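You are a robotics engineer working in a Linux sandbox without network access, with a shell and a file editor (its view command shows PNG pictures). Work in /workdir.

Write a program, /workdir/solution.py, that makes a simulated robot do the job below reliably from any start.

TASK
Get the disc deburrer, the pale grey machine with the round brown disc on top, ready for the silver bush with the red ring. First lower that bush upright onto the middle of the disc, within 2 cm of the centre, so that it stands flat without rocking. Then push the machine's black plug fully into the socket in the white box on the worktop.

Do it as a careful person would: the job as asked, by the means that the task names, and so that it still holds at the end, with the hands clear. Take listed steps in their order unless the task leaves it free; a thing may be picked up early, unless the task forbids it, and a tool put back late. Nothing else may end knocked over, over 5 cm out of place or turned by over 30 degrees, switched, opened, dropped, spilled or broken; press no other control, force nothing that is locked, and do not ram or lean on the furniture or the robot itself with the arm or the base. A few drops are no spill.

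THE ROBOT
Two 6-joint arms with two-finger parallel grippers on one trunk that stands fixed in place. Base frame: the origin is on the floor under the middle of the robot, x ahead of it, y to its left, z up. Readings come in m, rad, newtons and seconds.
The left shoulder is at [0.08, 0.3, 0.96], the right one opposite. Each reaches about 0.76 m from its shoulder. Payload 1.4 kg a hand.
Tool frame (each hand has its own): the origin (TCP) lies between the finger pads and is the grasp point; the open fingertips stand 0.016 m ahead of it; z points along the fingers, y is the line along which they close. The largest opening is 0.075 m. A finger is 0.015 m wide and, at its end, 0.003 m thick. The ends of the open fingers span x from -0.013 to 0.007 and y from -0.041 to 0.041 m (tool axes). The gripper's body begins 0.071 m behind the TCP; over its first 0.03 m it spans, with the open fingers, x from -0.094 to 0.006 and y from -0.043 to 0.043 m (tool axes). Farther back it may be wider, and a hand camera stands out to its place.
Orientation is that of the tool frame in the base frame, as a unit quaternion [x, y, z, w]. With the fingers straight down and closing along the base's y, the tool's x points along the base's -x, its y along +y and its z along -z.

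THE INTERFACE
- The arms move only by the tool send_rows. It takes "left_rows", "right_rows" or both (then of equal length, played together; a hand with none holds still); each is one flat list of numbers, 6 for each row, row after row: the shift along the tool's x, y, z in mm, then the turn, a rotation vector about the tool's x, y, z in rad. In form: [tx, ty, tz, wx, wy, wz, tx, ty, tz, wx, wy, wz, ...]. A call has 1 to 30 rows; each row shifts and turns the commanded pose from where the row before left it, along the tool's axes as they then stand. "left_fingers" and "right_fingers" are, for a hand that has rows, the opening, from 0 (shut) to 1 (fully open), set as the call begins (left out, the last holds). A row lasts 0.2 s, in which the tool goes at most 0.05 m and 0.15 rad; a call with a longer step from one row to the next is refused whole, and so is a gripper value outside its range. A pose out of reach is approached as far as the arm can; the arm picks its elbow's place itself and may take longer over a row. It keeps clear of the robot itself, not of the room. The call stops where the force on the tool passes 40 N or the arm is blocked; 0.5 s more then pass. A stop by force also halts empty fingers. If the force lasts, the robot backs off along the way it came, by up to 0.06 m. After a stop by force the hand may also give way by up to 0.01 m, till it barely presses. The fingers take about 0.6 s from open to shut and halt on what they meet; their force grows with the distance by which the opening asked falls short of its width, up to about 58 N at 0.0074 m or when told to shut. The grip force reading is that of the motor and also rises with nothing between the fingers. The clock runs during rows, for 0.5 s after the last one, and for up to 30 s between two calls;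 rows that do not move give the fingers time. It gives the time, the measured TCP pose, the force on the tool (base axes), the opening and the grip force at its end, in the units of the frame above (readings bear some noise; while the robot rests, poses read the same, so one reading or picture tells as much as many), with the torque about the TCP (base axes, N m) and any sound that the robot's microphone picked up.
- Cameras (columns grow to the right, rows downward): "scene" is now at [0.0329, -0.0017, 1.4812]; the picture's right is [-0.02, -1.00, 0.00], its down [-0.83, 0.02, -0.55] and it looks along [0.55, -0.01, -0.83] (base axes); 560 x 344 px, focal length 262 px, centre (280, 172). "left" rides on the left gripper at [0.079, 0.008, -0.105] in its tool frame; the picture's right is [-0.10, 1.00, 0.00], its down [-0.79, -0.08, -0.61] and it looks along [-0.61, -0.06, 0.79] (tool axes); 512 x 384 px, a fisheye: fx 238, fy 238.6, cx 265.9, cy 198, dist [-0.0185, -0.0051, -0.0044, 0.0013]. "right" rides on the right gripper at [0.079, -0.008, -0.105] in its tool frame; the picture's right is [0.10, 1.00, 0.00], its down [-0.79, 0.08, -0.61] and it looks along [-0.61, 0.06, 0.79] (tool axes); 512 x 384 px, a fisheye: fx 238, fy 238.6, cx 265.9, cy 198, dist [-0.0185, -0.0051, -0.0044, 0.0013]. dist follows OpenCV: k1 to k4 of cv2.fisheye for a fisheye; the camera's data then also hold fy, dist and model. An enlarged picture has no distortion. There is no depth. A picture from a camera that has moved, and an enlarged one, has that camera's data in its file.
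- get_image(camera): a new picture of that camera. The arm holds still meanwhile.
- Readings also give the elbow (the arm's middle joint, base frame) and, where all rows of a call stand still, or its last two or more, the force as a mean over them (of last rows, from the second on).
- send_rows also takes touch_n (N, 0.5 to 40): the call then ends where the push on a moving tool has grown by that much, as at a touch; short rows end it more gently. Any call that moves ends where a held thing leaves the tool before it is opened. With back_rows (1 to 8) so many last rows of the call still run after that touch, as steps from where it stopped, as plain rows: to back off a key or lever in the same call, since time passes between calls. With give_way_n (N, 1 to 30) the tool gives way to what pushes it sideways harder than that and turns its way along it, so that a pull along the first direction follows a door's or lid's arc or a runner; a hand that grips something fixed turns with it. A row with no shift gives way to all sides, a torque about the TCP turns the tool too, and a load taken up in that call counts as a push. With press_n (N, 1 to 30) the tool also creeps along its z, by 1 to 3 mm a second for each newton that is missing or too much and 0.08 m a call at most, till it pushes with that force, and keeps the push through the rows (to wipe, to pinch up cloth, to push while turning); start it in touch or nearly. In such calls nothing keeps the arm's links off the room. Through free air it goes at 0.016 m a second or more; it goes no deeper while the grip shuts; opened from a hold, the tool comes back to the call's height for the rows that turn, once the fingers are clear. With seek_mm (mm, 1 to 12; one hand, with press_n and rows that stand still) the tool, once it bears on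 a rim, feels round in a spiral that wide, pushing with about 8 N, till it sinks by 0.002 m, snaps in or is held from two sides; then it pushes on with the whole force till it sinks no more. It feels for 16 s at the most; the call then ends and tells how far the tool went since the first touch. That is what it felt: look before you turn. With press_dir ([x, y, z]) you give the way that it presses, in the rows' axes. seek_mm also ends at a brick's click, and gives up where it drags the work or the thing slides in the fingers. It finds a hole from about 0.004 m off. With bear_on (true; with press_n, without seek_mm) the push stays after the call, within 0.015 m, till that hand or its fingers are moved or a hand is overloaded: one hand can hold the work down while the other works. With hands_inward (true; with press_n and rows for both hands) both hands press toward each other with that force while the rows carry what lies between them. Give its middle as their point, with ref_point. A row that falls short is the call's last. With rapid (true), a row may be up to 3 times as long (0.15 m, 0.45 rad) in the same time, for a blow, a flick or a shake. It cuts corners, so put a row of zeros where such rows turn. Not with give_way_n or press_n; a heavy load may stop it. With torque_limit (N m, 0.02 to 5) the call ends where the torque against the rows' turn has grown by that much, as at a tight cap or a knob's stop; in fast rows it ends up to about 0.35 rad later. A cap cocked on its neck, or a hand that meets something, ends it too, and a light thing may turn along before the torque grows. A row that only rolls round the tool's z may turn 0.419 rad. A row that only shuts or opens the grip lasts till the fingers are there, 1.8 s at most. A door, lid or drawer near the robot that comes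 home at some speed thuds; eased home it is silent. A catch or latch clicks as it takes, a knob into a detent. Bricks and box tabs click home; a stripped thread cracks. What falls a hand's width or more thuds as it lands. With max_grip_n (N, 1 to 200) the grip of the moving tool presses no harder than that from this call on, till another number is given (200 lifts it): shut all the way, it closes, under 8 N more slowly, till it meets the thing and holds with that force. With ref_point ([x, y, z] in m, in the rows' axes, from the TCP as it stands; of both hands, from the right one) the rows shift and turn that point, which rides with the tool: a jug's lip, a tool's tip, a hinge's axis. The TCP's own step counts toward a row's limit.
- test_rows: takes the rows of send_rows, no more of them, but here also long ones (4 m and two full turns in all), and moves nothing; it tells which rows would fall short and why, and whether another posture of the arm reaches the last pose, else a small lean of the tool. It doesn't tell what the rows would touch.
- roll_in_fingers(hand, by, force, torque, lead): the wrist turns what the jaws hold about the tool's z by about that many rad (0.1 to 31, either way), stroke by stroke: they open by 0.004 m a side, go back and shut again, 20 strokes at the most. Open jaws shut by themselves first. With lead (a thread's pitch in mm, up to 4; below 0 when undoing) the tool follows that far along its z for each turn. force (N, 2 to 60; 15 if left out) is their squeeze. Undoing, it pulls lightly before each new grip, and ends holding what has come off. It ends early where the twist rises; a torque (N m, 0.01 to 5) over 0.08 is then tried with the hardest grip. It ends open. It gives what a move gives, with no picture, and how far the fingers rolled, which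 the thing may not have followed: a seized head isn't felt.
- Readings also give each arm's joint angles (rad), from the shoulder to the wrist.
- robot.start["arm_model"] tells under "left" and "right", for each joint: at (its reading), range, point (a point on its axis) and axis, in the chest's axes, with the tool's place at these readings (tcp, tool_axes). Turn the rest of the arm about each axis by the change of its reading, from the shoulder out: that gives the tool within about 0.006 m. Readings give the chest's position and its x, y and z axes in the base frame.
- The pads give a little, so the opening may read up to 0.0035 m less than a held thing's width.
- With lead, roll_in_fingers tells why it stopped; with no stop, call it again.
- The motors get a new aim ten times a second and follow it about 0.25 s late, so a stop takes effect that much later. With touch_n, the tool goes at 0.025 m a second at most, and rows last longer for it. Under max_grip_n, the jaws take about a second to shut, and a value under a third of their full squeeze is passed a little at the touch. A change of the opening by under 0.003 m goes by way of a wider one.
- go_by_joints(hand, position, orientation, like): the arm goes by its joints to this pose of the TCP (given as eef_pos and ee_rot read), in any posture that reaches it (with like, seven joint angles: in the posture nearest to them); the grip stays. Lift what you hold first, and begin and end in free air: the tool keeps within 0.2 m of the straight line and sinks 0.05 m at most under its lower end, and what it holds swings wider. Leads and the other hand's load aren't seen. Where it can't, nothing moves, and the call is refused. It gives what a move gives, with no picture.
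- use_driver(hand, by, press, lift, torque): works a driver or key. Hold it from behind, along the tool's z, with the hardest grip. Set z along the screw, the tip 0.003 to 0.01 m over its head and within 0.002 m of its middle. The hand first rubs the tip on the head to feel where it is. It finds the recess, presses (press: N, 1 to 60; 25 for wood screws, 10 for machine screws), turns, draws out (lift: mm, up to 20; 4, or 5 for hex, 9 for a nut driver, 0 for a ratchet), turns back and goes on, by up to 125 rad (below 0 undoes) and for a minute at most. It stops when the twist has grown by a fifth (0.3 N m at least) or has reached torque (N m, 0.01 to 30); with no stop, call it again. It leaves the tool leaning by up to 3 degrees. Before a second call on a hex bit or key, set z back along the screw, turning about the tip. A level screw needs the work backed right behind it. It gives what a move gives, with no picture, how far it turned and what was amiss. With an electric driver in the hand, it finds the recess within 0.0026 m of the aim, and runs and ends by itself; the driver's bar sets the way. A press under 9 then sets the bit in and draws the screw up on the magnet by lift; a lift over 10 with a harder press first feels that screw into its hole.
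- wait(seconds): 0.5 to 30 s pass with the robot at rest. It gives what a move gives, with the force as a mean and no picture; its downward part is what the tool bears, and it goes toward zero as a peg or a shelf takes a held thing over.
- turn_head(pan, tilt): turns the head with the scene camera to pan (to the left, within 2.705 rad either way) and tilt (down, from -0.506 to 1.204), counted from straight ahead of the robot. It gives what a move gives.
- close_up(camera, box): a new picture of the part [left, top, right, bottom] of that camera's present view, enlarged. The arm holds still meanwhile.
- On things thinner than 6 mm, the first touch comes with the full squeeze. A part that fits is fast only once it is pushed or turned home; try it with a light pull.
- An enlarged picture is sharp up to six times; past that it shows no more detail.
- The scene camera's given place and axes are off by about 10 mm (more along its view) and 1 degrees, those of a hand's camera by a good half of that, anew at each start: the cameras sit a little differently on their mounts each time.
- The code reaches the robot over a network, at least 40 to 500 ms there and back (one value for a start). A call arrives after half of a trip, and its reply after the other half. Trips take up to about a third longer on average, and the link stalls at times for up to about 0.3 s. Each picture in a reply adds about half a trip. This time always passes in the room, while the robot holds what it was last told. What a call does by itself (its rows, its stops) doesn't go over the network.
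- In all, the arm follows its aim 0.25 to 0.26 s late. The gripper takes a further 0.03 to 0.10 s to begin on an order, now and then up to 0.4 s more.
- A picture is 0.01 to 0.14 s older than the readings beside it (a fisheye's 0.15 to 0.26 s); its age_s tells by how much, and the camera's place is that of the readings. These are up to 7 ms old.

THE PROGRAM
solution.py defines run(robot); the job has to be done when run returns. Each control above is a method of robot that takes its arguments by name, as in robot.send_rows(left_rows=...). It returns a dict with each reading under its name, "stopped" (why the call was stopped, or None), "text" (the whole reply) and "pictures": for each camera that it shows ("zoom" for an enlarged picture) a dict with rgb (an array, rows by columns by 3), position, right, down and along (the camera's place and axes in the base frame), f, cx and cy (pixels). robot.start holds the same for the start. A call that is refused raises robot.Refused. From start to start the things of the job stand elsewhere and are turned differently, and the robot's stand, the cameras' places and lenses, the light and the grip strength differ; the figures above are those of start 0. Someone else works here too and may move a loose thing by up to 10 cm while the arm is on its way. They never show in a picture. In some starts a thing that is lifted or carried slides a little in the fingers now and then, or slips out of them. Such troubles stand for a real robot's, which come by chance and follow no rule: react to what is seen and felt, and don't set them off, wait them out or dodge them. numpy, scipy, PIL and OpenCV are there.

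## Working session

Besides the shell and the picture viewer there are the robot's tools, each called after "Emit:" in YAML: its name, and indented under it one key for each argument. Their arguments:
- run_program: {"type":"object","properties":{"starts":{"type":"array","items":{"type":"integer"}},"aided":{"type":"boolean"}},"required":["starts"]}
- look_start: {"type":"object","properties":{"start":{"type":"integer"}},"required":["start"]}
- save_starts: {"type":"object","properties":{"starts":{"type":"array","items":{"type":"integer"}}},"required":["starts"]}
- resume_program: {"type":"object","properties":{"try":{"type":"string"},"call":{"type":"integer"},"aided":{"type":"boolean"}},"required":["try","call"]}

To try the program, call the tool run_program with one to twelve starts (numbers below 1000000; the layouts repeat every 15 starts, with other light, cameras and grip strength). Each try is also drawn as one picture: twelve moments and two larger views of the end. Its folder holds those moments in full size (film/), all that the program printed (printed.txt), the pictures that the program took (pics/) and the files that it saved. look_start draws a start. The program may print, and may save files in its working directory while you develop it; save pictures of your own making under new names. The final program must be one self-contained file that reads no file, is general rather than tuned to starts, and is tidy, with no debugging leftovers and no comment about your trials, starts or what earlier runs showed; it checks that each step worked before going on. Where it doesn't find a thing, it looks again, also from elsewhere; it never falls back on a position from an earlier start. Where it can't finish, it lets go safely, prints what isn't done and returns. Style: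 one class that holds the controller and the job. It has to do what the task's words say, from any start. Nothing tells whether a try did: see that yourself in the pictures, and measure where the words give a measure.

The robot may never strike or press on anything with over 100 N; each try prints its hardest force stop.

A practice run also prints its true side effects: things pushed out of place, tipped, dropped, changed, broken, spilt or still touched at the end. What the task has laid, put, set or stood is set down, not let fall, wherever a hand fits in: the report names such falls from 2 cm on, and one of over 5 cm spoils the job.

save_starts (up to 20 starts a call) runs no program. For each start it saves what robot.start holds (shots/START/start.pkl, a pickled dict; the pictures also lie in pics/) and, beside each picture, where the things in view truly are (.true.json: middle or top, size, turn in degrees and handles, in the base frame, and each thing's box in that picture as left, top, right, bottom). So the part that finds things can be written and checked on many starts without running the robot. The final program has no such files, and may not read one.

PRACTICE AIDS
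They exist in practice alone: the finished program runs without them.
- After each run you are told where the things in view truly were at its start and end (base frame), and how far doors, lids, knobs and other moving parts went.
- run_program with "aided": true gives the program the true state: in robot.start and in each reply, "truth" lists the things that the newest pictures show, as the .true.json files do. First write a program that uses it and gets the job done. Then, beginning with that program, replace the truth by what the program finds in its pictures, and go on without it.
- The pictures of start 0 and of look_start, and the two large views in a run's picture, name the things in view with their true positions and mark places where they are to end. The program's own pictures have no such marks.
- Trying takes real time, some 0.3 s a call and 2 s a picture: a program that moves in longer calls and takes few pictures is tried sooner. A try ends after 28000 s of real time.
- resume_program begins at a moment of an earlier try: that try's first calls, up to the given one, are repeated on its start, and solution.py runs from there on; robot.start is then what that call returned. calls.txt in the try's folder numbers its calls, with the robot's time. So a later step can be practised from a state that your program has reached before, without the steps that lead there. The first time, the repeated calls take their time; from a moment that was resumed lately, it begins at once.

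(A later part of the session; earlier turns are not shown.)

```bash
cd /workdir/dev; wc -l p1.py p2.py p3.py p4.py p5.py p6.py devtail.py mk.sh; cat mk.sh; cat exp5.py; cat p1.py
```

```text
  256 p1.py
  237 p2.py
  129 p3.py
  250 p4.py
  120 p5.py
  303 p6.py
   95 devtail.py
    3 mk.sh
 1393 total
#!/bin/bash
# usage: mk.sh < "def main(job)" : dev build
cd /workdir/dev; cat p1.py p2.py p3.py p4.py $(ls p5.py p6.py 2>/dev/null) devtail.py - > /workdir/solution.py; python3 -m py_compile /workdir/solution.py
PLUG_TRIES=4
def main(job):
    job.work()
"""Stand the red-ringed bush on the deburrer's disc, then push the deburrer's plug into its socket."""
import itertools

import cv2
import numpy as np
from numpy.linalg import inv, norm
from scipy.spatial import ConvexHull
from scipy.spatial.transform import Rotation

X, Y, Z = np.eye(3)
DARK, BRIGHT, EITHER, LINE, RED = 1, -1, 0, 2, 3    # what an outline's inside is like; LINE is a thin dark line
NOTHING = dict(pose=None, score=0.0, shown=0.0, length=0.0)


# ---------------------------------------------------------------- geometry (poses are 4 x 4; all of it broadcasts)

def unit(v):
    return v / (norm(v, axis=-1, keepdims=True) + 1e-12)


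def turn(vector):
    return Rotation.from_rotvec(np.reshape(vector, (-1, 3))).as_matrix().reshape(np.shape(vector)[:-1] + (3, 3))


def about(axis, degrees):
    return turn(np.multiply.outer(np.radians(degrees), axis))


def pose(place, R=np.eye(3)):
    P = np.zeros(np.broadcast_shapes(np.shape(place)[:-1], R.shape[:-2]) + (4, 4))
    P[..., :3, :3], P[..., :3, 3], P[..., 3, 3] = R, place, 1
    return P


def at(P):
    return P[..., :3, 3]


def axes(P):
    return P[..., :3, :3]


def apply(P, points):
    return points @ axes(P).swapaxes(-1, -2) + (at(P) if np.ndim(points) == 1 else at(P)[..., None, :])


def moved(P, shift, angle=np.zeros(3)):
    """P shifted, and turned about its own origin, both in base axes."""
    return pose(at(P) + shift, turn(angle) @ axes(P))


def twist(A, B):
    """The shift and the turn that take pose A to pose B."""
    R = axes(B) @ axes(A).swapaxes(-1, -2)
    angle = Rotation.from_matrix(R.reshape(-1, 3, 3)).as_rotvec().reshape(R.shape[:-1])
    return np.concatenate([at(B) - at(A), angle], -1)


def grid(*ranges):
    return np.stack(np.meshgrid(*ranges, indexing="ij"), -1).reshape(-1, len(ranges))


def cuboid(P, half):
    """The planes round a box: a point p is inside where planes @ (p, 1) < 0."""
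    normals = np.vstack([axes(P).T, -axes(P).T])
    return np.c_[normals, -normals @ at(P) - np.tile(half, 2)]


def shades(planes, eye, points, margin=0.0):
    """Whether the solid inside these planes lies between the eye and the points."""
    a, b = [p @ planes[:, :3].T + planes[:, 3] - margin for p in (eye[..., None, :], points)]
    share = a / (a - b + 1e-12)
    near, far = np.where(a > b, share, -np.inf).max(-1), np.where(a < b, share, np.inf).min(-1)
    return (near < far) & (near < 1) & (far > 0)


def distance(box, points):
    """Signed distance of points from a box."""
    d = np.abs(apply(inv(box[0]), points)) - box[1]
    return norm(np.maximum(d, 0), axis=-1) + np.minimum(d.max(-1), 0)


def spread(shift, degrees):
    """Standard deviations of a pose."""
    return np.r_[np.broadcast_to(shift, 3), np.radians(np.broadcast_to(degrees, 3))]


# ---------------------------------------------------------------- pictures

def camera(picture):
    rgb = cv2.GaussianBlur(picture["rgb"].astype(np.float32), (0, 0), 0.9)
    R = Rotation.from_matrix(np.array([picture[k] for k in ("right", "down", "along")]).T).as_matrix()
    return dict(pose=pose(picture["position"], R), f=picture["f"], centre=np.array([picture["cx"], picture["cy"]]),
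                size=np.array(rgb.shape[1::-1]), rgb=rgb, grey=rgb.mean(2) + 12, screens=[],
                red=(rgb[..., 0] - rgb[..., 1:].max(2)) / (rgb[..., 0] + 25))


def project(cam, points):
    d = (points - at(cam["pose"])) @ axes(cam["pose"])
    return cam["centre"] + cam["f"] * d[..., :2] / np.maximum(d[..., 2:], 1e-3)


def ray(cam, uv):
    d = (uv - cam["centre"]) / cam["f"]
    return unit(np.concatenate([d, np.ones_like(d[..., :1])], -1)) @ axes(cam["pose"]).T


def on_level(cam, uv, z):
    d = ray(cam, uv)
    return at(cam["pose"]) + d * (z - cam["pose"][2, 3]) / d[..., 2:]


def scale(cam, point):
    """Pixels to the metre at a point."""
    return cam["f"] / np.maximum((point - at(cam["pose"])) @ cam["pose"][:3, 2], 1e-3)


def sightline(cam, P):
    """The covariance of a place taken from one picture, which is unsure along the line of sight."""
    line = unit(at(P) - at(cam["pose"]))
    return 0.0008 ** 2 * np.eye(3) + 0.005 ** 2 * np.outer(line, line)


def within(cam, uv, margin=3):
    return ((uv > margin) & (uv < cam["size"] - 1 - margin)).all(-1)


def sample(image, uv):
    spots = np.resize(uv.astype(np.float32), (uv.size // 1024 + 1, 512, 2))
    values = cv2.remap(image, spots, None, cv2.INTER_LINEAR, borderMode=cv2.BORDER_REPLICATE)
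    return values.reshape((-1,) + image.shape[2:])[:uv.size // 2].reshape(uv.shape[:-1] + image.shape[2:])


# ---------------------------------------------------------------- outlines
# An outline has one row for each point: place, tangent, outward direction, kind and weight, in the thing's frame.

def outline(points, tangent, outward, kind, weight=1.0):
    parts = [np.broadcast_to(v, points.shape) for v in (points, tangent, outward)]
    return np.concatenate(parts + [np.broadcast_to(v, points.shape[:-1])[..., None] for v in (kind, weight)], -1)


def joined(*parts):
    lead = np.broadcast_shapes(*[p.shape[:-2] for p in parts])
    return np.concatenate([np.broadcast_to(p, lead + p.shape[-2:]) for p in parts], -2)


def circle(centre, radius, n, kind, axis=Z):
    out = about(axis, np.arange(n) * 360 / n) @ X
    return outline(centre + radius * out, np.cross(axis, out), out, kind)


def rod(eye, start, end, radius, n, kind):
    """The two flanks of a cylinder."""
    along = unit(end - start)
    side = unit(np.cross(along, start - eye))[..., None, :]
    return joined(*[outline(np.linspace(start, end, n) + radius * out, along, out, kind) for out in (side, -side)])


def block(eye, centre, half, radius, n, kind):
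    """The silhouette of a box with rounded edges."""
    inner, parts = np.array(half) - radius, []
    for k, sa, sb in itertools.product(range(3), (1, -1), (1, -1)):
        e, a, b = np.roll(np.eye(3), -k, 0) * [[1], [sa], [sb]]
        middle, count = centre + inner * (a + b), max(2, round(n * inner[k] / inner.max()))
        flanks = rod(eye, middle - inner * e, middle + inner * e, radius, count, kind)
        flanks = np.where((flanks[..., :1, 6:9] @ (a + b) > 0)[..., None], flanks[..., :count, :], flanks[..., count:, :])
        flanks[..., 10] = (flanks[..., 6:9] @ a >= 0) & (flanks[..., 6:9] @ b >= 0)
        parts.append(flanks)
    return joined(*parts)


def seen_as(cam, shape, P):
    """A thing's outline at pose P: points, pixels, pixel normals, their change with a shift, kinds and weights."""
    eye = at(cam["pose"])
    rows = shape(apply(inv(P), eye))
    points, R = apply(P, rows[..., :3]), axes(P).swapaxes(-1, -2)
    plane = np.cross(rows[..., 3:6] @ R, points - eye)
    plane *= np.sign((plane * (rows[..., 6:9] @ R)).sum(-1, keepdims=True) + 1e-15)
    normal = plane @ cam["pose"][:3, :2]
    gain = plane / (norm(normal, axis=-1, keepdims=True) + 1e-12) * scale(cam, points)[..., None]
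    uv = project(cam, points)
    shown = within(cam, uv)
    for screen in cam["screens"]:
        shown &= ~shades(screen, eye, points, 0.0015)
    weight = rows[..., 10] * norm(plane, axis=-1) / norm(points - eye, axis=-1)
    return points, uv, unit(normal), gain, rows[..., 9], weight * shown, weight


def nearest_edges(cam, uv, normal, kind, reach, width, weak=0.015):
    """For each point, the way along its normal to the best edge of its kind, and that edge's strength (0 to 1)."""
    s = np.arange(-2 * (reach + width + 1), 2 * (reach + width + 1) + 1) / 2
    spots = uv[:, None] + s[:, None] * normal[:, None]
    side = 1.5 * normal[:, None, ::-1] * (1, -1)
    grey, red = [sum(sample(cam[key], spots + k * side) for k in (-1, 0, 1)) / 3 for key in ("grey", "red")]
    level = np.where(kind[:, None] == RED, -red, grey / grey.mean(1, keepdims=True))
    slope = np.roll(level, -2, 1) - np.roll(level, 2, 1)
    left, right = np.roll(level, 2 * width, 1), np.roll(level, -2 * width, 1)
    dip = 1.5 * (np.minimum(left, right) - level)
    r = np.select([kind[:, None] == LINE, kind[:, None] == EITHER], [dip, np.abs(slope)], np.sign(kind)[:, None] * slope)
    before, after = np.roll(r, 1, 1), np.roll(r, -1, 1)
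    peak = (r >= before) & (r > after) & (r > weak) & (np.abs(s) <= reach)
    merit = peak * r / (np.abs(r) + 4 * weak) * np.exp(-(s / reach) ** 2)
    best = np.arange(len(uv)), merit.argmax(1)
    a, b, c = before[best], r[best], after[best]
    way = s[best[1]] + np.clip(0.25 * (a - c) / np.minimum(a - 2 * b + c, -1e-9), -0.25, 0.25)
    return way, peak[best] * b / (np.abs(b) + 2 * weak)


def fit(cam, shape, P, sigma, reach=0.005, prior=None, swell=0.00005):
    """Draw an outline onto the picture's edges, from pose P on, held to the prior pose by the deviations sigma.
    Light and blur may make the whole outline swell or shrink by about so much."""
    prior, hold = P if prior is None else prior, np.diag(np.full(7, swell ** -2.0))
    hold[:6, :6] = np.diag(sigma ** -2.0) if sigma.ndim == 1 else inv(sigma @ sigma.T)
    pixels, swollen = scale(cam, at(P)), 0.0
    for span in np.ceil(np.geomspace(max(2, reach * pixels), 2, 7)).astype(int):
        points, uv, normal, gain, kind, weight, whole = seen_as(cam, shape, P)
        use, outer = weight > 0, pixels * np.isin(kind, (EITHER, DARK))[:, None]
        if use.sum() < 8:
            return NOTHING
        uv = uv + swollen * outer * normal
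        way, strength = nearest_edges(cam, uv[use], normal[use], kind[use], span, max(2, round(0.0007 * pixels)))
        J, x = np.hstack([gain, np.cross(points - at(P), gain), outer])[use], np.zeros(7)
        for width in np.geomspace(span, max(0.8, span / 5), 6):
            w = weight[use] * strength / (1 + ((way - J @ x) / width) ** 2) ** 2 / max(1, span / 3) ** 2 / 2
            info = J.T @ (w[:, None] * J)
            x = np.linalg.solve(info + hold, J.T @ (w * way) + hold @ np.r_[twist(P, prior), -swollen])
        P, swollen = moved(P, x[:3], x[3:6]), swollen + x[6]
    met = strength * np.exp(-((way - J @ x) / max(1.5, 0.0005 * pixels)) ** 2)
    return dict(pose=P, score=np.average(met, weights=weight[use]), shown=weight.sum() / whole.sum(),
                length=weight.sum(), info=info[:6, :6], swollen=swollen)


def merit(found):
    return (found["score"] - 0.35) * found["length"]


def likeliest(cam, shape, poses, count, blur=0.0009, boost=1):
    """Of many poses, some unlike ones whose outlines run best along the picture's edges."""
    pixels = np.median(scale(cam, at(poses)))
    soft = cv2.GaussianBlur(np.log(cam["grey"]), (0, 0), blur * pixels)
    slopes = np.dstack(np.gradient(soft)[::-1]) * blur * pixels
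    scores = []
    for part in np.array_split(poses, len(poses) // 2000 + 1):
        _, uv, normal, _, kind, weight, _ = seen_as(cam, shape, part)
        slope = sample(slopes, uv)
        size = norm(slope, axis=-1)
        cosine = (slope * normal).sum(-1) / (size + 1e-9)
        met = np.where((np.abs(kind) == 1) & (kind * cosine < 0), 0, cosine ** 8) * size / (size + 0.04)
        scores.append(((met - 0.1) * weight).sum(-1))
    left, chosen = poses[np.argsort(-np.concatenate(scores) * boost)[:2000]], []
    while len(left) and len(chosen) < count:
        chosen.append(left[0])
        away = twist(left[0], left)
        along = away[:, :3] @ unit(at(left[0]) - at(cam["pose"]))
        left = left[norm(away / spread(0.0035, 18), axis=1) ** 2 - 0.9 * (along / 0.0035) ** 2 > 1]
    return chosen
```

```bash
cd /workdir/dev; cat p2.py; cat devtail.py
```

```text
# ---------------------------------------------------------------- the things (sizes in m)
# The plug's frame has its origin in the middle of the body, x along the row of pins, z up; the cord leaves along -y.

PLUG = np.array([0.0177, 0.0197, 0.012])        # half sizes of the plug's body
ROUNDING = 0.0056                               # of its edges
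STUB = np.array([0, -0.033, 0.0018])            # the end of the stiff sleeve round the cord
PINS = 0.0312                                   # from the middle of the body to the tips of the pins
CORD_ROOT = np.array([0.058, -0.085, -0.076])   # where the cord leaves the machine, from the middle of the disc
CORD = 0.125                                    # how far the sleeve may go from there
DISC = 0.058                                    # radius
BUSH_HEIGHT, BARREL, NECK = 0.057, 0.0175, 0.013
RING = 0.047                                    # the red ring's height on the bush
BUSH_WEIGHT = 4.3                               # N


def blobs(mask):
    """The pixels of each connected patch, the largest first."""
    count, labels, stats, _ = cv2.connectedComponentsWithStats(mask.astype(np.uint8))
    for k in sorted(range(1, count), key=lambda k: -stats[k, 4])[:8]:
        yield np.argwhere(labels == k)[:, ::-1].astype(float)


def facing(rows, eye):
    """Of a circle round an upright cylinder, the half toward the eye."""
    front = ((eye[..., None, :] - rows[..., :3]) * rows[..., 6:9]).sum(-1) > 0.25 * norm(eye[..., None, :2], axis=-1)
    return outline(rows[..., :3] + 0 * eye[..., None, :], rows[..., 3:6], rows[..., 6:9], rows[..., 9], front * rows[..., 10])


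def machine_outline(eye):
    """Origin: the middle of the disc's top."""
    case = block(eye, -0.0512 * Z, (0.0795, 0.0847, 0.04), 0.012, 30, EITHER)
    case[..., 10] *= (case[..., 2] > -0.075) & ~shades(cuboid(pose(-0.006 * Z), (0.064, 0.064, 0.006)), eye, case[..., :3])
    return joined(case, circle(0 * Z, DISC, 48, EITHER), circle(0 * Z, 0.0067, 12, BRIGHT),
                  facing(circle(-0.011 * Z, 0.0643, 64, DARK), eye))


def find_discs(cam):
    """Where the middle of a round, level, brown disc may be."""
    r, g, b = np.moveaxis(cam["rgb"] / np.percentile(cam["rgb"], 90, (0, 1)), 2, 0)
    brown = (r - b > 0.13 * (r + 0.1)) & (g > 0.53 * r) & (g > 0.93 * b) & (r < 0.85)
    for pixels in blobs(cv2.morphologyEx(brown.astype(np.uint8), cv2.MORPH_OPEN, np.ones((3, 3)))):
        rim = cv2.convexHull(pixels.astype(np.float32))[:, 0]
        if len(rim) > 7 and (ray(cam, rim)[:, 2] < -0.1).all():
            eye = at(cam["pose"])
            flat = on_level(cam, rim, eye[2] - 1)[:, :2].astype(np.float32)
            middle, radius = cv2.minEnclosingCircle(flat)
            if cv2.contourArea(flat) > 0.75 * np.pi * radius ** 2:
                place = eye + (np.r_[middle, eye[2] - 1] - eye) * DISC / radius
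                if 0.6 < place[2] < 1.25:
                    yield place


def find_machine(cam, expected, sigma, span=0.04):
    """The machine, from the white nut in the middle of its disc, within span of where it is expected."""
    pixels, eye = scale(cam, at(expected)), at(cam["pose"])
    brown = (cam["rgb"][..., 0] - cam["rgb"][..., 2]) / (cam["rgb"][..., 0] + 25)
    nut = cv2.GaussianBlur(brown, (0, 0), 0.012 * pixels) - cv2.GaussianBlur(brown, (0, 0), 0.002 * pixels)
    nut *= cv2.GaussianBlur(cam["grey"], (0, 0), 0.002 * pixels) > cv2.GaussianBlur(cam["grey"], (0, 0), 0.012 * pixels)
    spots = peaks(nut, 0.01 * pixels, 0.03)
    spots = spots[norm(spots - project(cam, at(expected)), axis=1) < span * pixels][:4]
    places = eye + ray(cam, spots)[:, None] * (norm(at(expected) - eye) + np.linspace(-span, span, 9))[:, None]
    tilts = about(cam["pose"][:3, 0], np.array([-1.5, -0.75, 0, 0.75, 1.5]) * np.degrees(sigma[3]))
    turns = about(Z, np.array([-1.5, -0.75, 0, 0.75, 1.5]) * np.degrees(sigma[5]))
    poses = pose(places.reshape(-1, 1, 1, 3), tilts[:, None] @ turns @ axes(expected)).reshape(-1, 4, 4)
    guesses = [expected] + (likeliest(cam, machine_outline, poses, 4, 0.002) if len(poses) else [])
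    return max((fit(cam, machine_outline, P, sigma, 0.006, expected) for P in guesses), key=merit)


def peaks(image, apart, least):
    """The pixels where an image has a local maximum, the highest first."""
    spots = np.argwhere((image == cv2.dilate(image, np.ones((int(apart) | 1,) * 2))) & (image > least))
    return spots[np.argsort(-image[tuple(spots.T)]), ::-1].astype(float)


def socket_outline(eye):
    """Origin: the middle of the plate's top; the holes lie along y."""
    rim = block(eye, -0.005 * Z, (0.042, 0.042, 0.005), 0.003, 24, EITHER)
    rim[..., 10] *= (rim[..., 2] > -0.004) & (np.abs(rim[..., 5]) < 0.5)
    holes = [circle(side * 0.0095 * Y, 0.0028, 16, DARK) for side in (1, -1)]
    seams = [outline(out * 0.042 + np.linspace(-0.034, 0.034, 16)[:, None] * along - 0.0085 * Z + 0 * eye[..., None, :], along,
                     -Z, LINE, (eye @ out - 0.042 > 0.6 * eye[..., 2])[..., None]) for out, along in ((-X, Y), (Y, X), (-Y, X))]
    return joined(rim, circle(0 * Z, 0.02485, 48, LINE), *holes, *seams)


def find_socket(cam, expected, sigma, span=0.05):
    """The socket, from a pair of dark spots on a light ground, within span of where it is expected."""
    pixels, eye, grey = scale(cam, at(expected)), at(cam["pose"]), np.log(cam["grey"])
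    disc = cv2.getStructuringElement(cv2.MORPH_ELLIPSE, (int(0.011 * pixels) | 1,) * 2)
    ground = cv2.morphologyEx(grey, cv2.MORPH_CLOSE, disc)
    dark = cv2.GaussianBlur(ground - grey, (0, 0), 0.001 * pixels) * (ground > np.percentile(grey, 98) - 0.6)
    spots = peaks(dark, 0.005 * pixels, 0.03)
    spots = spots[norm(spots - project(cam, at(expected)), axis=1) < (span + 0.01) * pixels][:150]
    rays, poses = ray(cam, spots), []
    for tilt in about(cam["pose"][:3, 0], np.array([-1.5, -0.75, 0, 0.75, 1.5]) * np.degrees(sigma[3])):
        R = tilt @ axes(expected)
        flat = rays / np.maximum(-rays @ R[:, 2:], 0.02)
        a, b = np.triu_indices(len(flat), 1)
        line = (flat[a] - flat[b]) @ R
        places = eye + (flat[a] + flat[b]) / 2 * 0.019 / norm(line, axis=1, keepdims=True)
        angles = (np.degrees(np.arctan2(line[:, 1], line[:, 0])) % 180) - 90
        off = places - at(expected)
        near = (norm(off, axis=1) < span) & (np.abs(off[:, 2]) < 0.06) & (np.abs(angles) < 3 * np.degrees(sigma[5]) + 5)
        poses += list(pose(places[near], R @ about(Z, angles[near])))
    offsets = np.arange(-0.012, 0.013, 0.001)
    guesses = likeliest(cam, socket_outline, moved(expected, grid(offsets, offsets) @ cam["pose"][:3, :2].T), 2)
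    guesses += likeliest(cam, socket_outline, np.array(poses), 4) if poses else []
    return max((fit(cam, socket_outline, P, sigma, 0.004, expected) for P in guesses), key=merit)


def plate_colour(cam, socket):
    return np.percentile(sample(cam["rgb"], project(cam, apply(socket, 0.033 * about(Z, np.arange(12) * 30) @ X))), 65, 0)


def bush_outline(eye):
    """Origin: the middle of the foot."""
    bands = [facing(circle(h * Z, NECK, 32, RED), eye) for h in (RING - 0.0024, RING + 0.0025)]
    bands[0][..., 6:9], bands[1][..., 6:9] = -Z, Z
    top = joined(circle(BUSH_HEIGHT * Z, 0.00465, 12, DARK), circle(BUSH_HEIGHT * Z, 0.0127, 24, EITHER))
    top = outline(top[:, :3] + 0 * eye[..., None, :], top[:, 3:6], top[:, 6:9], top[:, 9],
                  eye[..., 2:] - BUSH_HEIGHT > 0.15 * norm(eye, axis=-1, keepdims=True))
    return joined(rod(eye, 0.002 * Z, 0.032 * Z, BARREL, 12, EITHER), rod(eye, 0.04 * Z, 0.055 * Z, NECK, 8, EITHER),
                  facing(circle(0.0005 * Z, BARREL, 32, EITHER), eye), top, *bands)


def find_bush(cam, poses, sigma):
    """The likeliest of these poses of the bush: red on its ring, and neither above nor below it."""
    toward = apply(inv(poses), at(cam["pose"]))
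    around = about(Z, np.degrees(np.arctan2(toward[:, 1:2], toward[:, :1])) + (-45, -20, 0, 20, 45)) @ X * NECK
    below, ring, above = [project(cam, apply(poses, around + h * Z)) for h in (RING - 0.006, RING, RING + 0.006)]
    red = sample(cam["red"], ring)
    band = np.minimum(red - sample(cam["red"], below), red - sample(cam["red"], above)).mean(1) * within(cam, ring).all(1)
    poses = poses[band > max(0.06, 0.5 * band.max())]
    guesses = likeliest(cam, bush_outline, poses, 4) if len(poses) else []
    return max((fit(cam, bush_outline, P, sigma, 0.004) for P in guesses), key=merit, default=NOTHING)


def find_bin(cam, table, R, height=0.09):
    """A box, turned like R, round the largest red thing on the worktop."""
    for pixels in blobs(cam["red"] > 0.3):
        ends = [on_level(cam, pixels, z) @ R for z in (table, table + height)]
        low, high = np.max([e.min(0) for e in ends], 0)[:2], np.min([e.max(0) for e in ends], 0)[:2]
        if (high - low > 0.05).all():
            return [(pose(np.r_[(R @ np.r_[low + high, 0])[:2] / 2, table + height / 2], R), np.r_[high - low, height] / 2)]
    return []


def plug_body(eye, n=5):
    """The silhouette, and the edges between the lighter top and the sides."""
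    inner, rim = PLUG - ROUNDING, block(eye, 0 * Z, PLUG, ROUNDING, n, EITHER)
    above = (eye[..., 2] - PLUG[2]) / norm(eye, axis=-1)
    rim[..., 10] *= np.where((rim[..., 8] > 0.7) & (np.abs(above[..., None] - 0.1) < 0.2), 0.5, 1)
    parts = [rim]
    for side, along in ((X, Y), (-X, Y), (Y, X), (-Y, X)):
        middle = inner * (side + Z) + ROUNDING * (np.sin(0.5) * side + np.cos(0.5) * Z)
        shown = ((eye - middle) @ side > 0.25 * norm(eye, axis=-1)) & (above > 0)
        points = np.linspace(middle - inner * along, middle + inner * along, n) + 0 * eye[..., None, :]
        parts.append(outline(points, along, side - Z, BRIGHT, 0.6 * shown[..., None]))
    return joined(*parts)


def plug_outline(eye):
    body = plug_body(eye, 16)
    body[..., 10] *= ~shades(cuboid(pose(STUB + 0.005 * Y), (0.005, 0.009, 0.005)), eye, body[..., :3])
    pins = [rod(eye, x * X - 0.013 * Z, x * X - 0.028 * Z, 0.0024, 9, EITHER) for x in (-0.0095, 0.0095)]
    rest = joined(rod(eye, STUB + 0.011 * Y, STUB, 0.0053, 7, EITHER), circle(STUB, 0.0053, 12, EITHER, Y), *pins)
    rest[..., 10] *= ~shades(cuboid(np.eye(4), PLUG), eye, rest[..., :3])
    return joined(body, rest)


def leanings(least, most):
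    """Turns about level axes, within this range of degrees."""
    steps = np.arange(-105, 106, 15) * (1 + least / 150)
    turns = grid(steps, steps, [0])
    return turn(np.radians(turns[(least <= norm(turns, axis=1)) & (norm(turns, axis=1) <= most)]))


def resting(places, R):
    """Poses of the plug, turned by each R, with its lowest point at each place's height."""
    ends = np.vstack([grid((-0.0095, 0.0095), [0], [-PINS]), grid((-0.018, 0.018), (-0.02, 0.02), (-0.012, 0.012))])
    R = R.reshape(-1, 3, 3)
    return pose(places[:, None] - (R[:, 2] @ ends.T).min(1)[:, None] * Z, R).reshape(-1, 4, 4)


def plainness(cam, poses, white, screens=()):
    """How far the faces of a plug at these poses would be dark, colourless and even (0 to 1)."""
    eye, spots = at(cam["pose"]), grid([1], (-1, 0, 1), (-1, 0, 1))
    toward = unit(((eye - at(poses))[:, None] @ axes(poses))[:, 0])
    faces = np.array([np.roll(spots, k, 1) * (PLUG - 0.006 * (np.arange(3) != k)) for k in range(3)])
    points = apply(poses, (faces * np.sign(toward)[:, None, None]).reshape(-1, 27, 3))
    uv = project(cam, points)
    weight = np.repeat(toward ** 2 / PLUG, 9, 1) * within(cam, uv)
    for screen in [*cam["screens"], *screens]:
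        weight *= ~shades(screen, eye, points)
    colour = (sample(cam["rgb"], uv).reshape(-1, 3, 9, 3) + 10) / (white + 10)
    level = colour.mean(-1)
    uneven, tinted = np.log(level / np.median(level, -1, keepdims=True)), np.ptp(colour, axis=-1) / level
    plain = np.exp(-(uneven / 0.2) ** 2 - (tinted / 0.3) ** 2) * (level < 0.62)
    return (plain.reshape(-1, 27) * weight).sum(1) / (weight.sum(1) + 1e-9)


def plug_guesses(cam, poses, white, count, turns=(0, 90, 180, 270)):
    """Of many poses of the plug, the few that suit the picture best, each with the cord leaving to several sides."""
    poses = poses[sample(cam["grey"], project(cam, at(poses))) < 0.65 * white.mean()]
    if not len(poses):
        return []
    plain = np.concatenate([plainness(cam, part, white) for part in np.array_split(poses, len(poses) // 5000 + 1)])
    use = plain >= 0.6 * plain.max()
    return [P @ pose(0 * Z, about(Z, k)) for P in likeliest(cam, plug_body, poses[use], count, 0.0011, plain[use]) for k in turns]


def find_plug(cam, guesses, white, sigma, expected, trust):
    """The best fit from these guesses. Nearness to the expected pose counts by trust, and so does little lean from it."""
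    fits = []
    for P in guesses + [expected]:
        near = trust and norm(twist(expected, P) / spread(0.016, 40)) < 1
        found = dict(fit(cam, plug_outline, P, sigma, 0.003, expected if near else P, 0.0004), worth=-np.inf)
        if found["score"]:
            P, change = found["pose"], twist(expected, found["pose"])
            plain = plainness(cam, P[None], white, [cuboid(P @ pose(STUB + 0.005 * Y), (0.007, 0.009, 0.007))])[0]
            found["worth"] = (merit(found) * plain ** 0.5 - 0.12 * min(30, tilt(inv(expected) @ P)) - 130 * change[2]
                              + trust * np.exp(-norm(change / spread(0.012, 25)) ** 2))
        fits.append(found)
    global ALL; ALL = fits  # dev
    return max(fits, key=lambda found: found["worth"])


def find_fingertip(cam, tip, direction):
    """The pixel where a dark finger ends, near the tip's expected place."""
    uv, pixels = project(cam, tip), scale(cam, tip)
    along = unit(project(cam, tip + 0.001 * direction) - uv)
    off = norm(np.dstack(np.indices(cam["grey"].shape)[::-1]) - uv, axis=2) / pixels
    dark, light = np.percentile(cam["grey"][off < 0.022], [2, 70])
    for finger in blobs((cam["grey"] < (dark + light) / 2) & (off < 0.04) & (light > 2 * dark)):
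        end = finger[finger @ along > (finger @ along).max() - 0.001 * pixels]
        return end.mean(0) + along * ((end @ along).max() - end.mean(0) @ along)


# ================= dev only
import pickle as _pk, time as _tm
np.set_printoptions(precision=1, suppress=True, linewidth=170)
_LOG = []
BUSH = 'red-ringed short bush'
_PICS = []
def _mm(t): return np.round(t * [1000, 1000, 1000, 57.3, 57.3, 57.3][:len(t)], 1)
_camera = camera
def camera(p):
    c = _camera(p); c['raw'] = p['rgb']; return c
_fit = fit
def _logged(name):
    f = globals()[name]
    def g(cam, *a, **k):
        r = f(cam, *a, **k)
        if not any(cam['raw'] is p for p in _PICS): _PICS.append(cam['raw'])
        _LOG.append(dict(fn=name, pic=[cam['raw'] is p for p in _PICS].index(True), cam={k: cam[k] for k in ('pose', 'f', 'centre', 'screens')},
                         args=[x if not (isinstance(x, np.ndarray) and x.size > 200000) else None for x in a], kw=k, out=r, t=_JOB[0].now['time_s'], truth=_JOB[0].now.get('truth'), tag=_JOB[0].tag))
        return r
    globals()[name] = g
for _n in ('find_socket', 'find_machine', 'find_bush', 'find_plug', 'find_held_plug'):
    if _n in globals(): _logged(_n)
_JOB = [None]
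class Dev(Job):
    tag = ''
    def __init__(s, robot):
        _JOB[0] = s; s.lines = []; s.moves = []; super().__init__(robot)
    def say(s, *a, loud=False):
        line = '%3d %5.1f ' % (s.robot.n, s.now['time_s']) + ' '.join(str(x) for x in a)
        s.lines.append(('*' if loud else ' ') + line)
        if loud and globals().get('LOUD'): print(line)
    def send(s, hand, aims, opening=None, **o):
        ok = super().send(hand, aims, opening, **o)
        s.moves.append((hand, s.aim[hand], s.read(hand), s.where(hand), s.joints(hand), s.now[hand + '_ft_force'], s.width(hand), s.now['time_s']))
        if not ok or 'hear' in s.now['text'] or 'sound' in s.now['text']: s.say('SEND', hand, ok, str(s.now['stopped'])[:85], [l[:90] for l in s.now['text'].split('\n') if 'reach' in l or 'sound' in l or 'hear' in l], loud=True)
        return ok
    def settle(s, hand, goal, *a, **k):
        n = len(s.moves); ok = super().settle(hand, goal, *a, **k)
        s.say('settle', hand, ok, len(s.moves) - n, _mm(twist(goal, s.where(hand))), 'lead', _mm(twist(s.read(hand), s.aim[hand])))
        return ok
    def bearings(s, hand, cam, finder, known):
        b = s.where(hand); ok = super().bearings(hand, cam, finder, known)
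        s.say('bearings', hand, ok is not None, '%.2f %.2f' % (_LOG[-1]['out']['score'], _LOG[-1]['out']['shown']), _mm(twist(b, s.where(hand))))
        return ok
    def tell(s, found, tag=None):
        if found['score']:
            P = found['pose']
            s.say('plug %s %.2f %.2f w%.0f' % (tag or s.tag, found['score'], found['shown'], found.get('worth', 0)), _mm(apply(P, -0.0103 * Z) - at(s.socket)), 'yaw %.0f tilt %.0f' % (heading(P[:3, 0]), tilt(P)), s.true())
    def true(s, name='disc deburrer plug'):
        T = {t['name']: t for t in s.now.get('truth', [])}
        if name in T:
            ref = s.T0['socket' if 'plug' in name else 'abrasive disc']['centre']; t = T[name]
            return 'TRUE %s yaw %s tilt %s' % (np.round((np.array(t['centre']) - [ref[0], ref[1], 0.909 if 'plug' in name else 0.87]) * 1000), t.get('yaw'), t.get('tilt'))
        return ''
    def close_up(s, name, low, high, size):
        low, high = np.clip(low, 0, size - 20), np.clip(high, 20, size)
        r = s.robot.close_up(camera=name, box=[int(v) for v in np.r_[low, np.maximum(high, low + 20)]])
        if 'truth' in r: s.now['truth'] = r['truth']
        return camera(r['pictures']['zoom'])
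    def snap(s, cam, tag):
        _PICS.append(cam['raw']); _LOG.append(dict(fn='snap', pic=len(_PICS) - 1, cam={k: cam[k] for k in ('pose', 'f', 'centre', 'screens')}, args=[], kw={}, out=None, t=s.now['time_s'], truth=s.now.get('truth'), tag=tag))
    def dump(s):
        state = {k: v for k, v in s.__dict__.items() if k not in ('robot', 'now')}
        _pk.dump(dict(log=_LOG, pics=_PICS, state=state), open('log.pkl', 'wb'))
        open('lines.txt', 'w').write('\n'.join(s.lines) + '\n')
import copy as _cp
class _Counted:
    def __init__(s, robot): s.r = robot; s.n = 0; s.start = robot.start; s.Refused = robot.Refused; s.shots = {}
    def __getattr__(s, name):
        f = getattr(s.r, name)
        def g(**k):
            if _JOB[0] is not None:
                s.shots[s.n] = _cp.deepcopy({k: v for k, v in _JOB[0].__dict__.items() if k not in ('robot', 'now', 'lines', 'moves', 'wide', 'fisheye')})
            s.n += 1
            return f(**k)
        return g
def run(robot):
    robot = _Counted(robot)
    if 'RESUME' in globals():
        old = _pk.load(open('/workdir/runs/%s/log.pkl' % RESUME[0], 'rb'))
        job = Dev.__new__(Dev); job.__dict__.update(old['state']); job.__dict__.update(old['state'].get('shots', {}).get(RESUME[1], {}))
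        job.robot, job.now, job.lines, job.moves = robot, dict(old['state'].get('last', {}), **robot.start), [], []; _JOB[0] = job; job.shots = None; job.last = None
        robot.n = RESUME[1]
    else:
        job = Dev(robot)
        job.T0 = {t['name']: t for t in robot.start.get('truth', [])}
    try:
        main(job)
    except RuntimeError as e:
        job.say('GAVE UP', e, loud=True); print(e)
    finally:
        job.shots = robot.shots; job.last = {k: v for k, v in job.now.items() if k != 'pictures'}
        job.dump()
```

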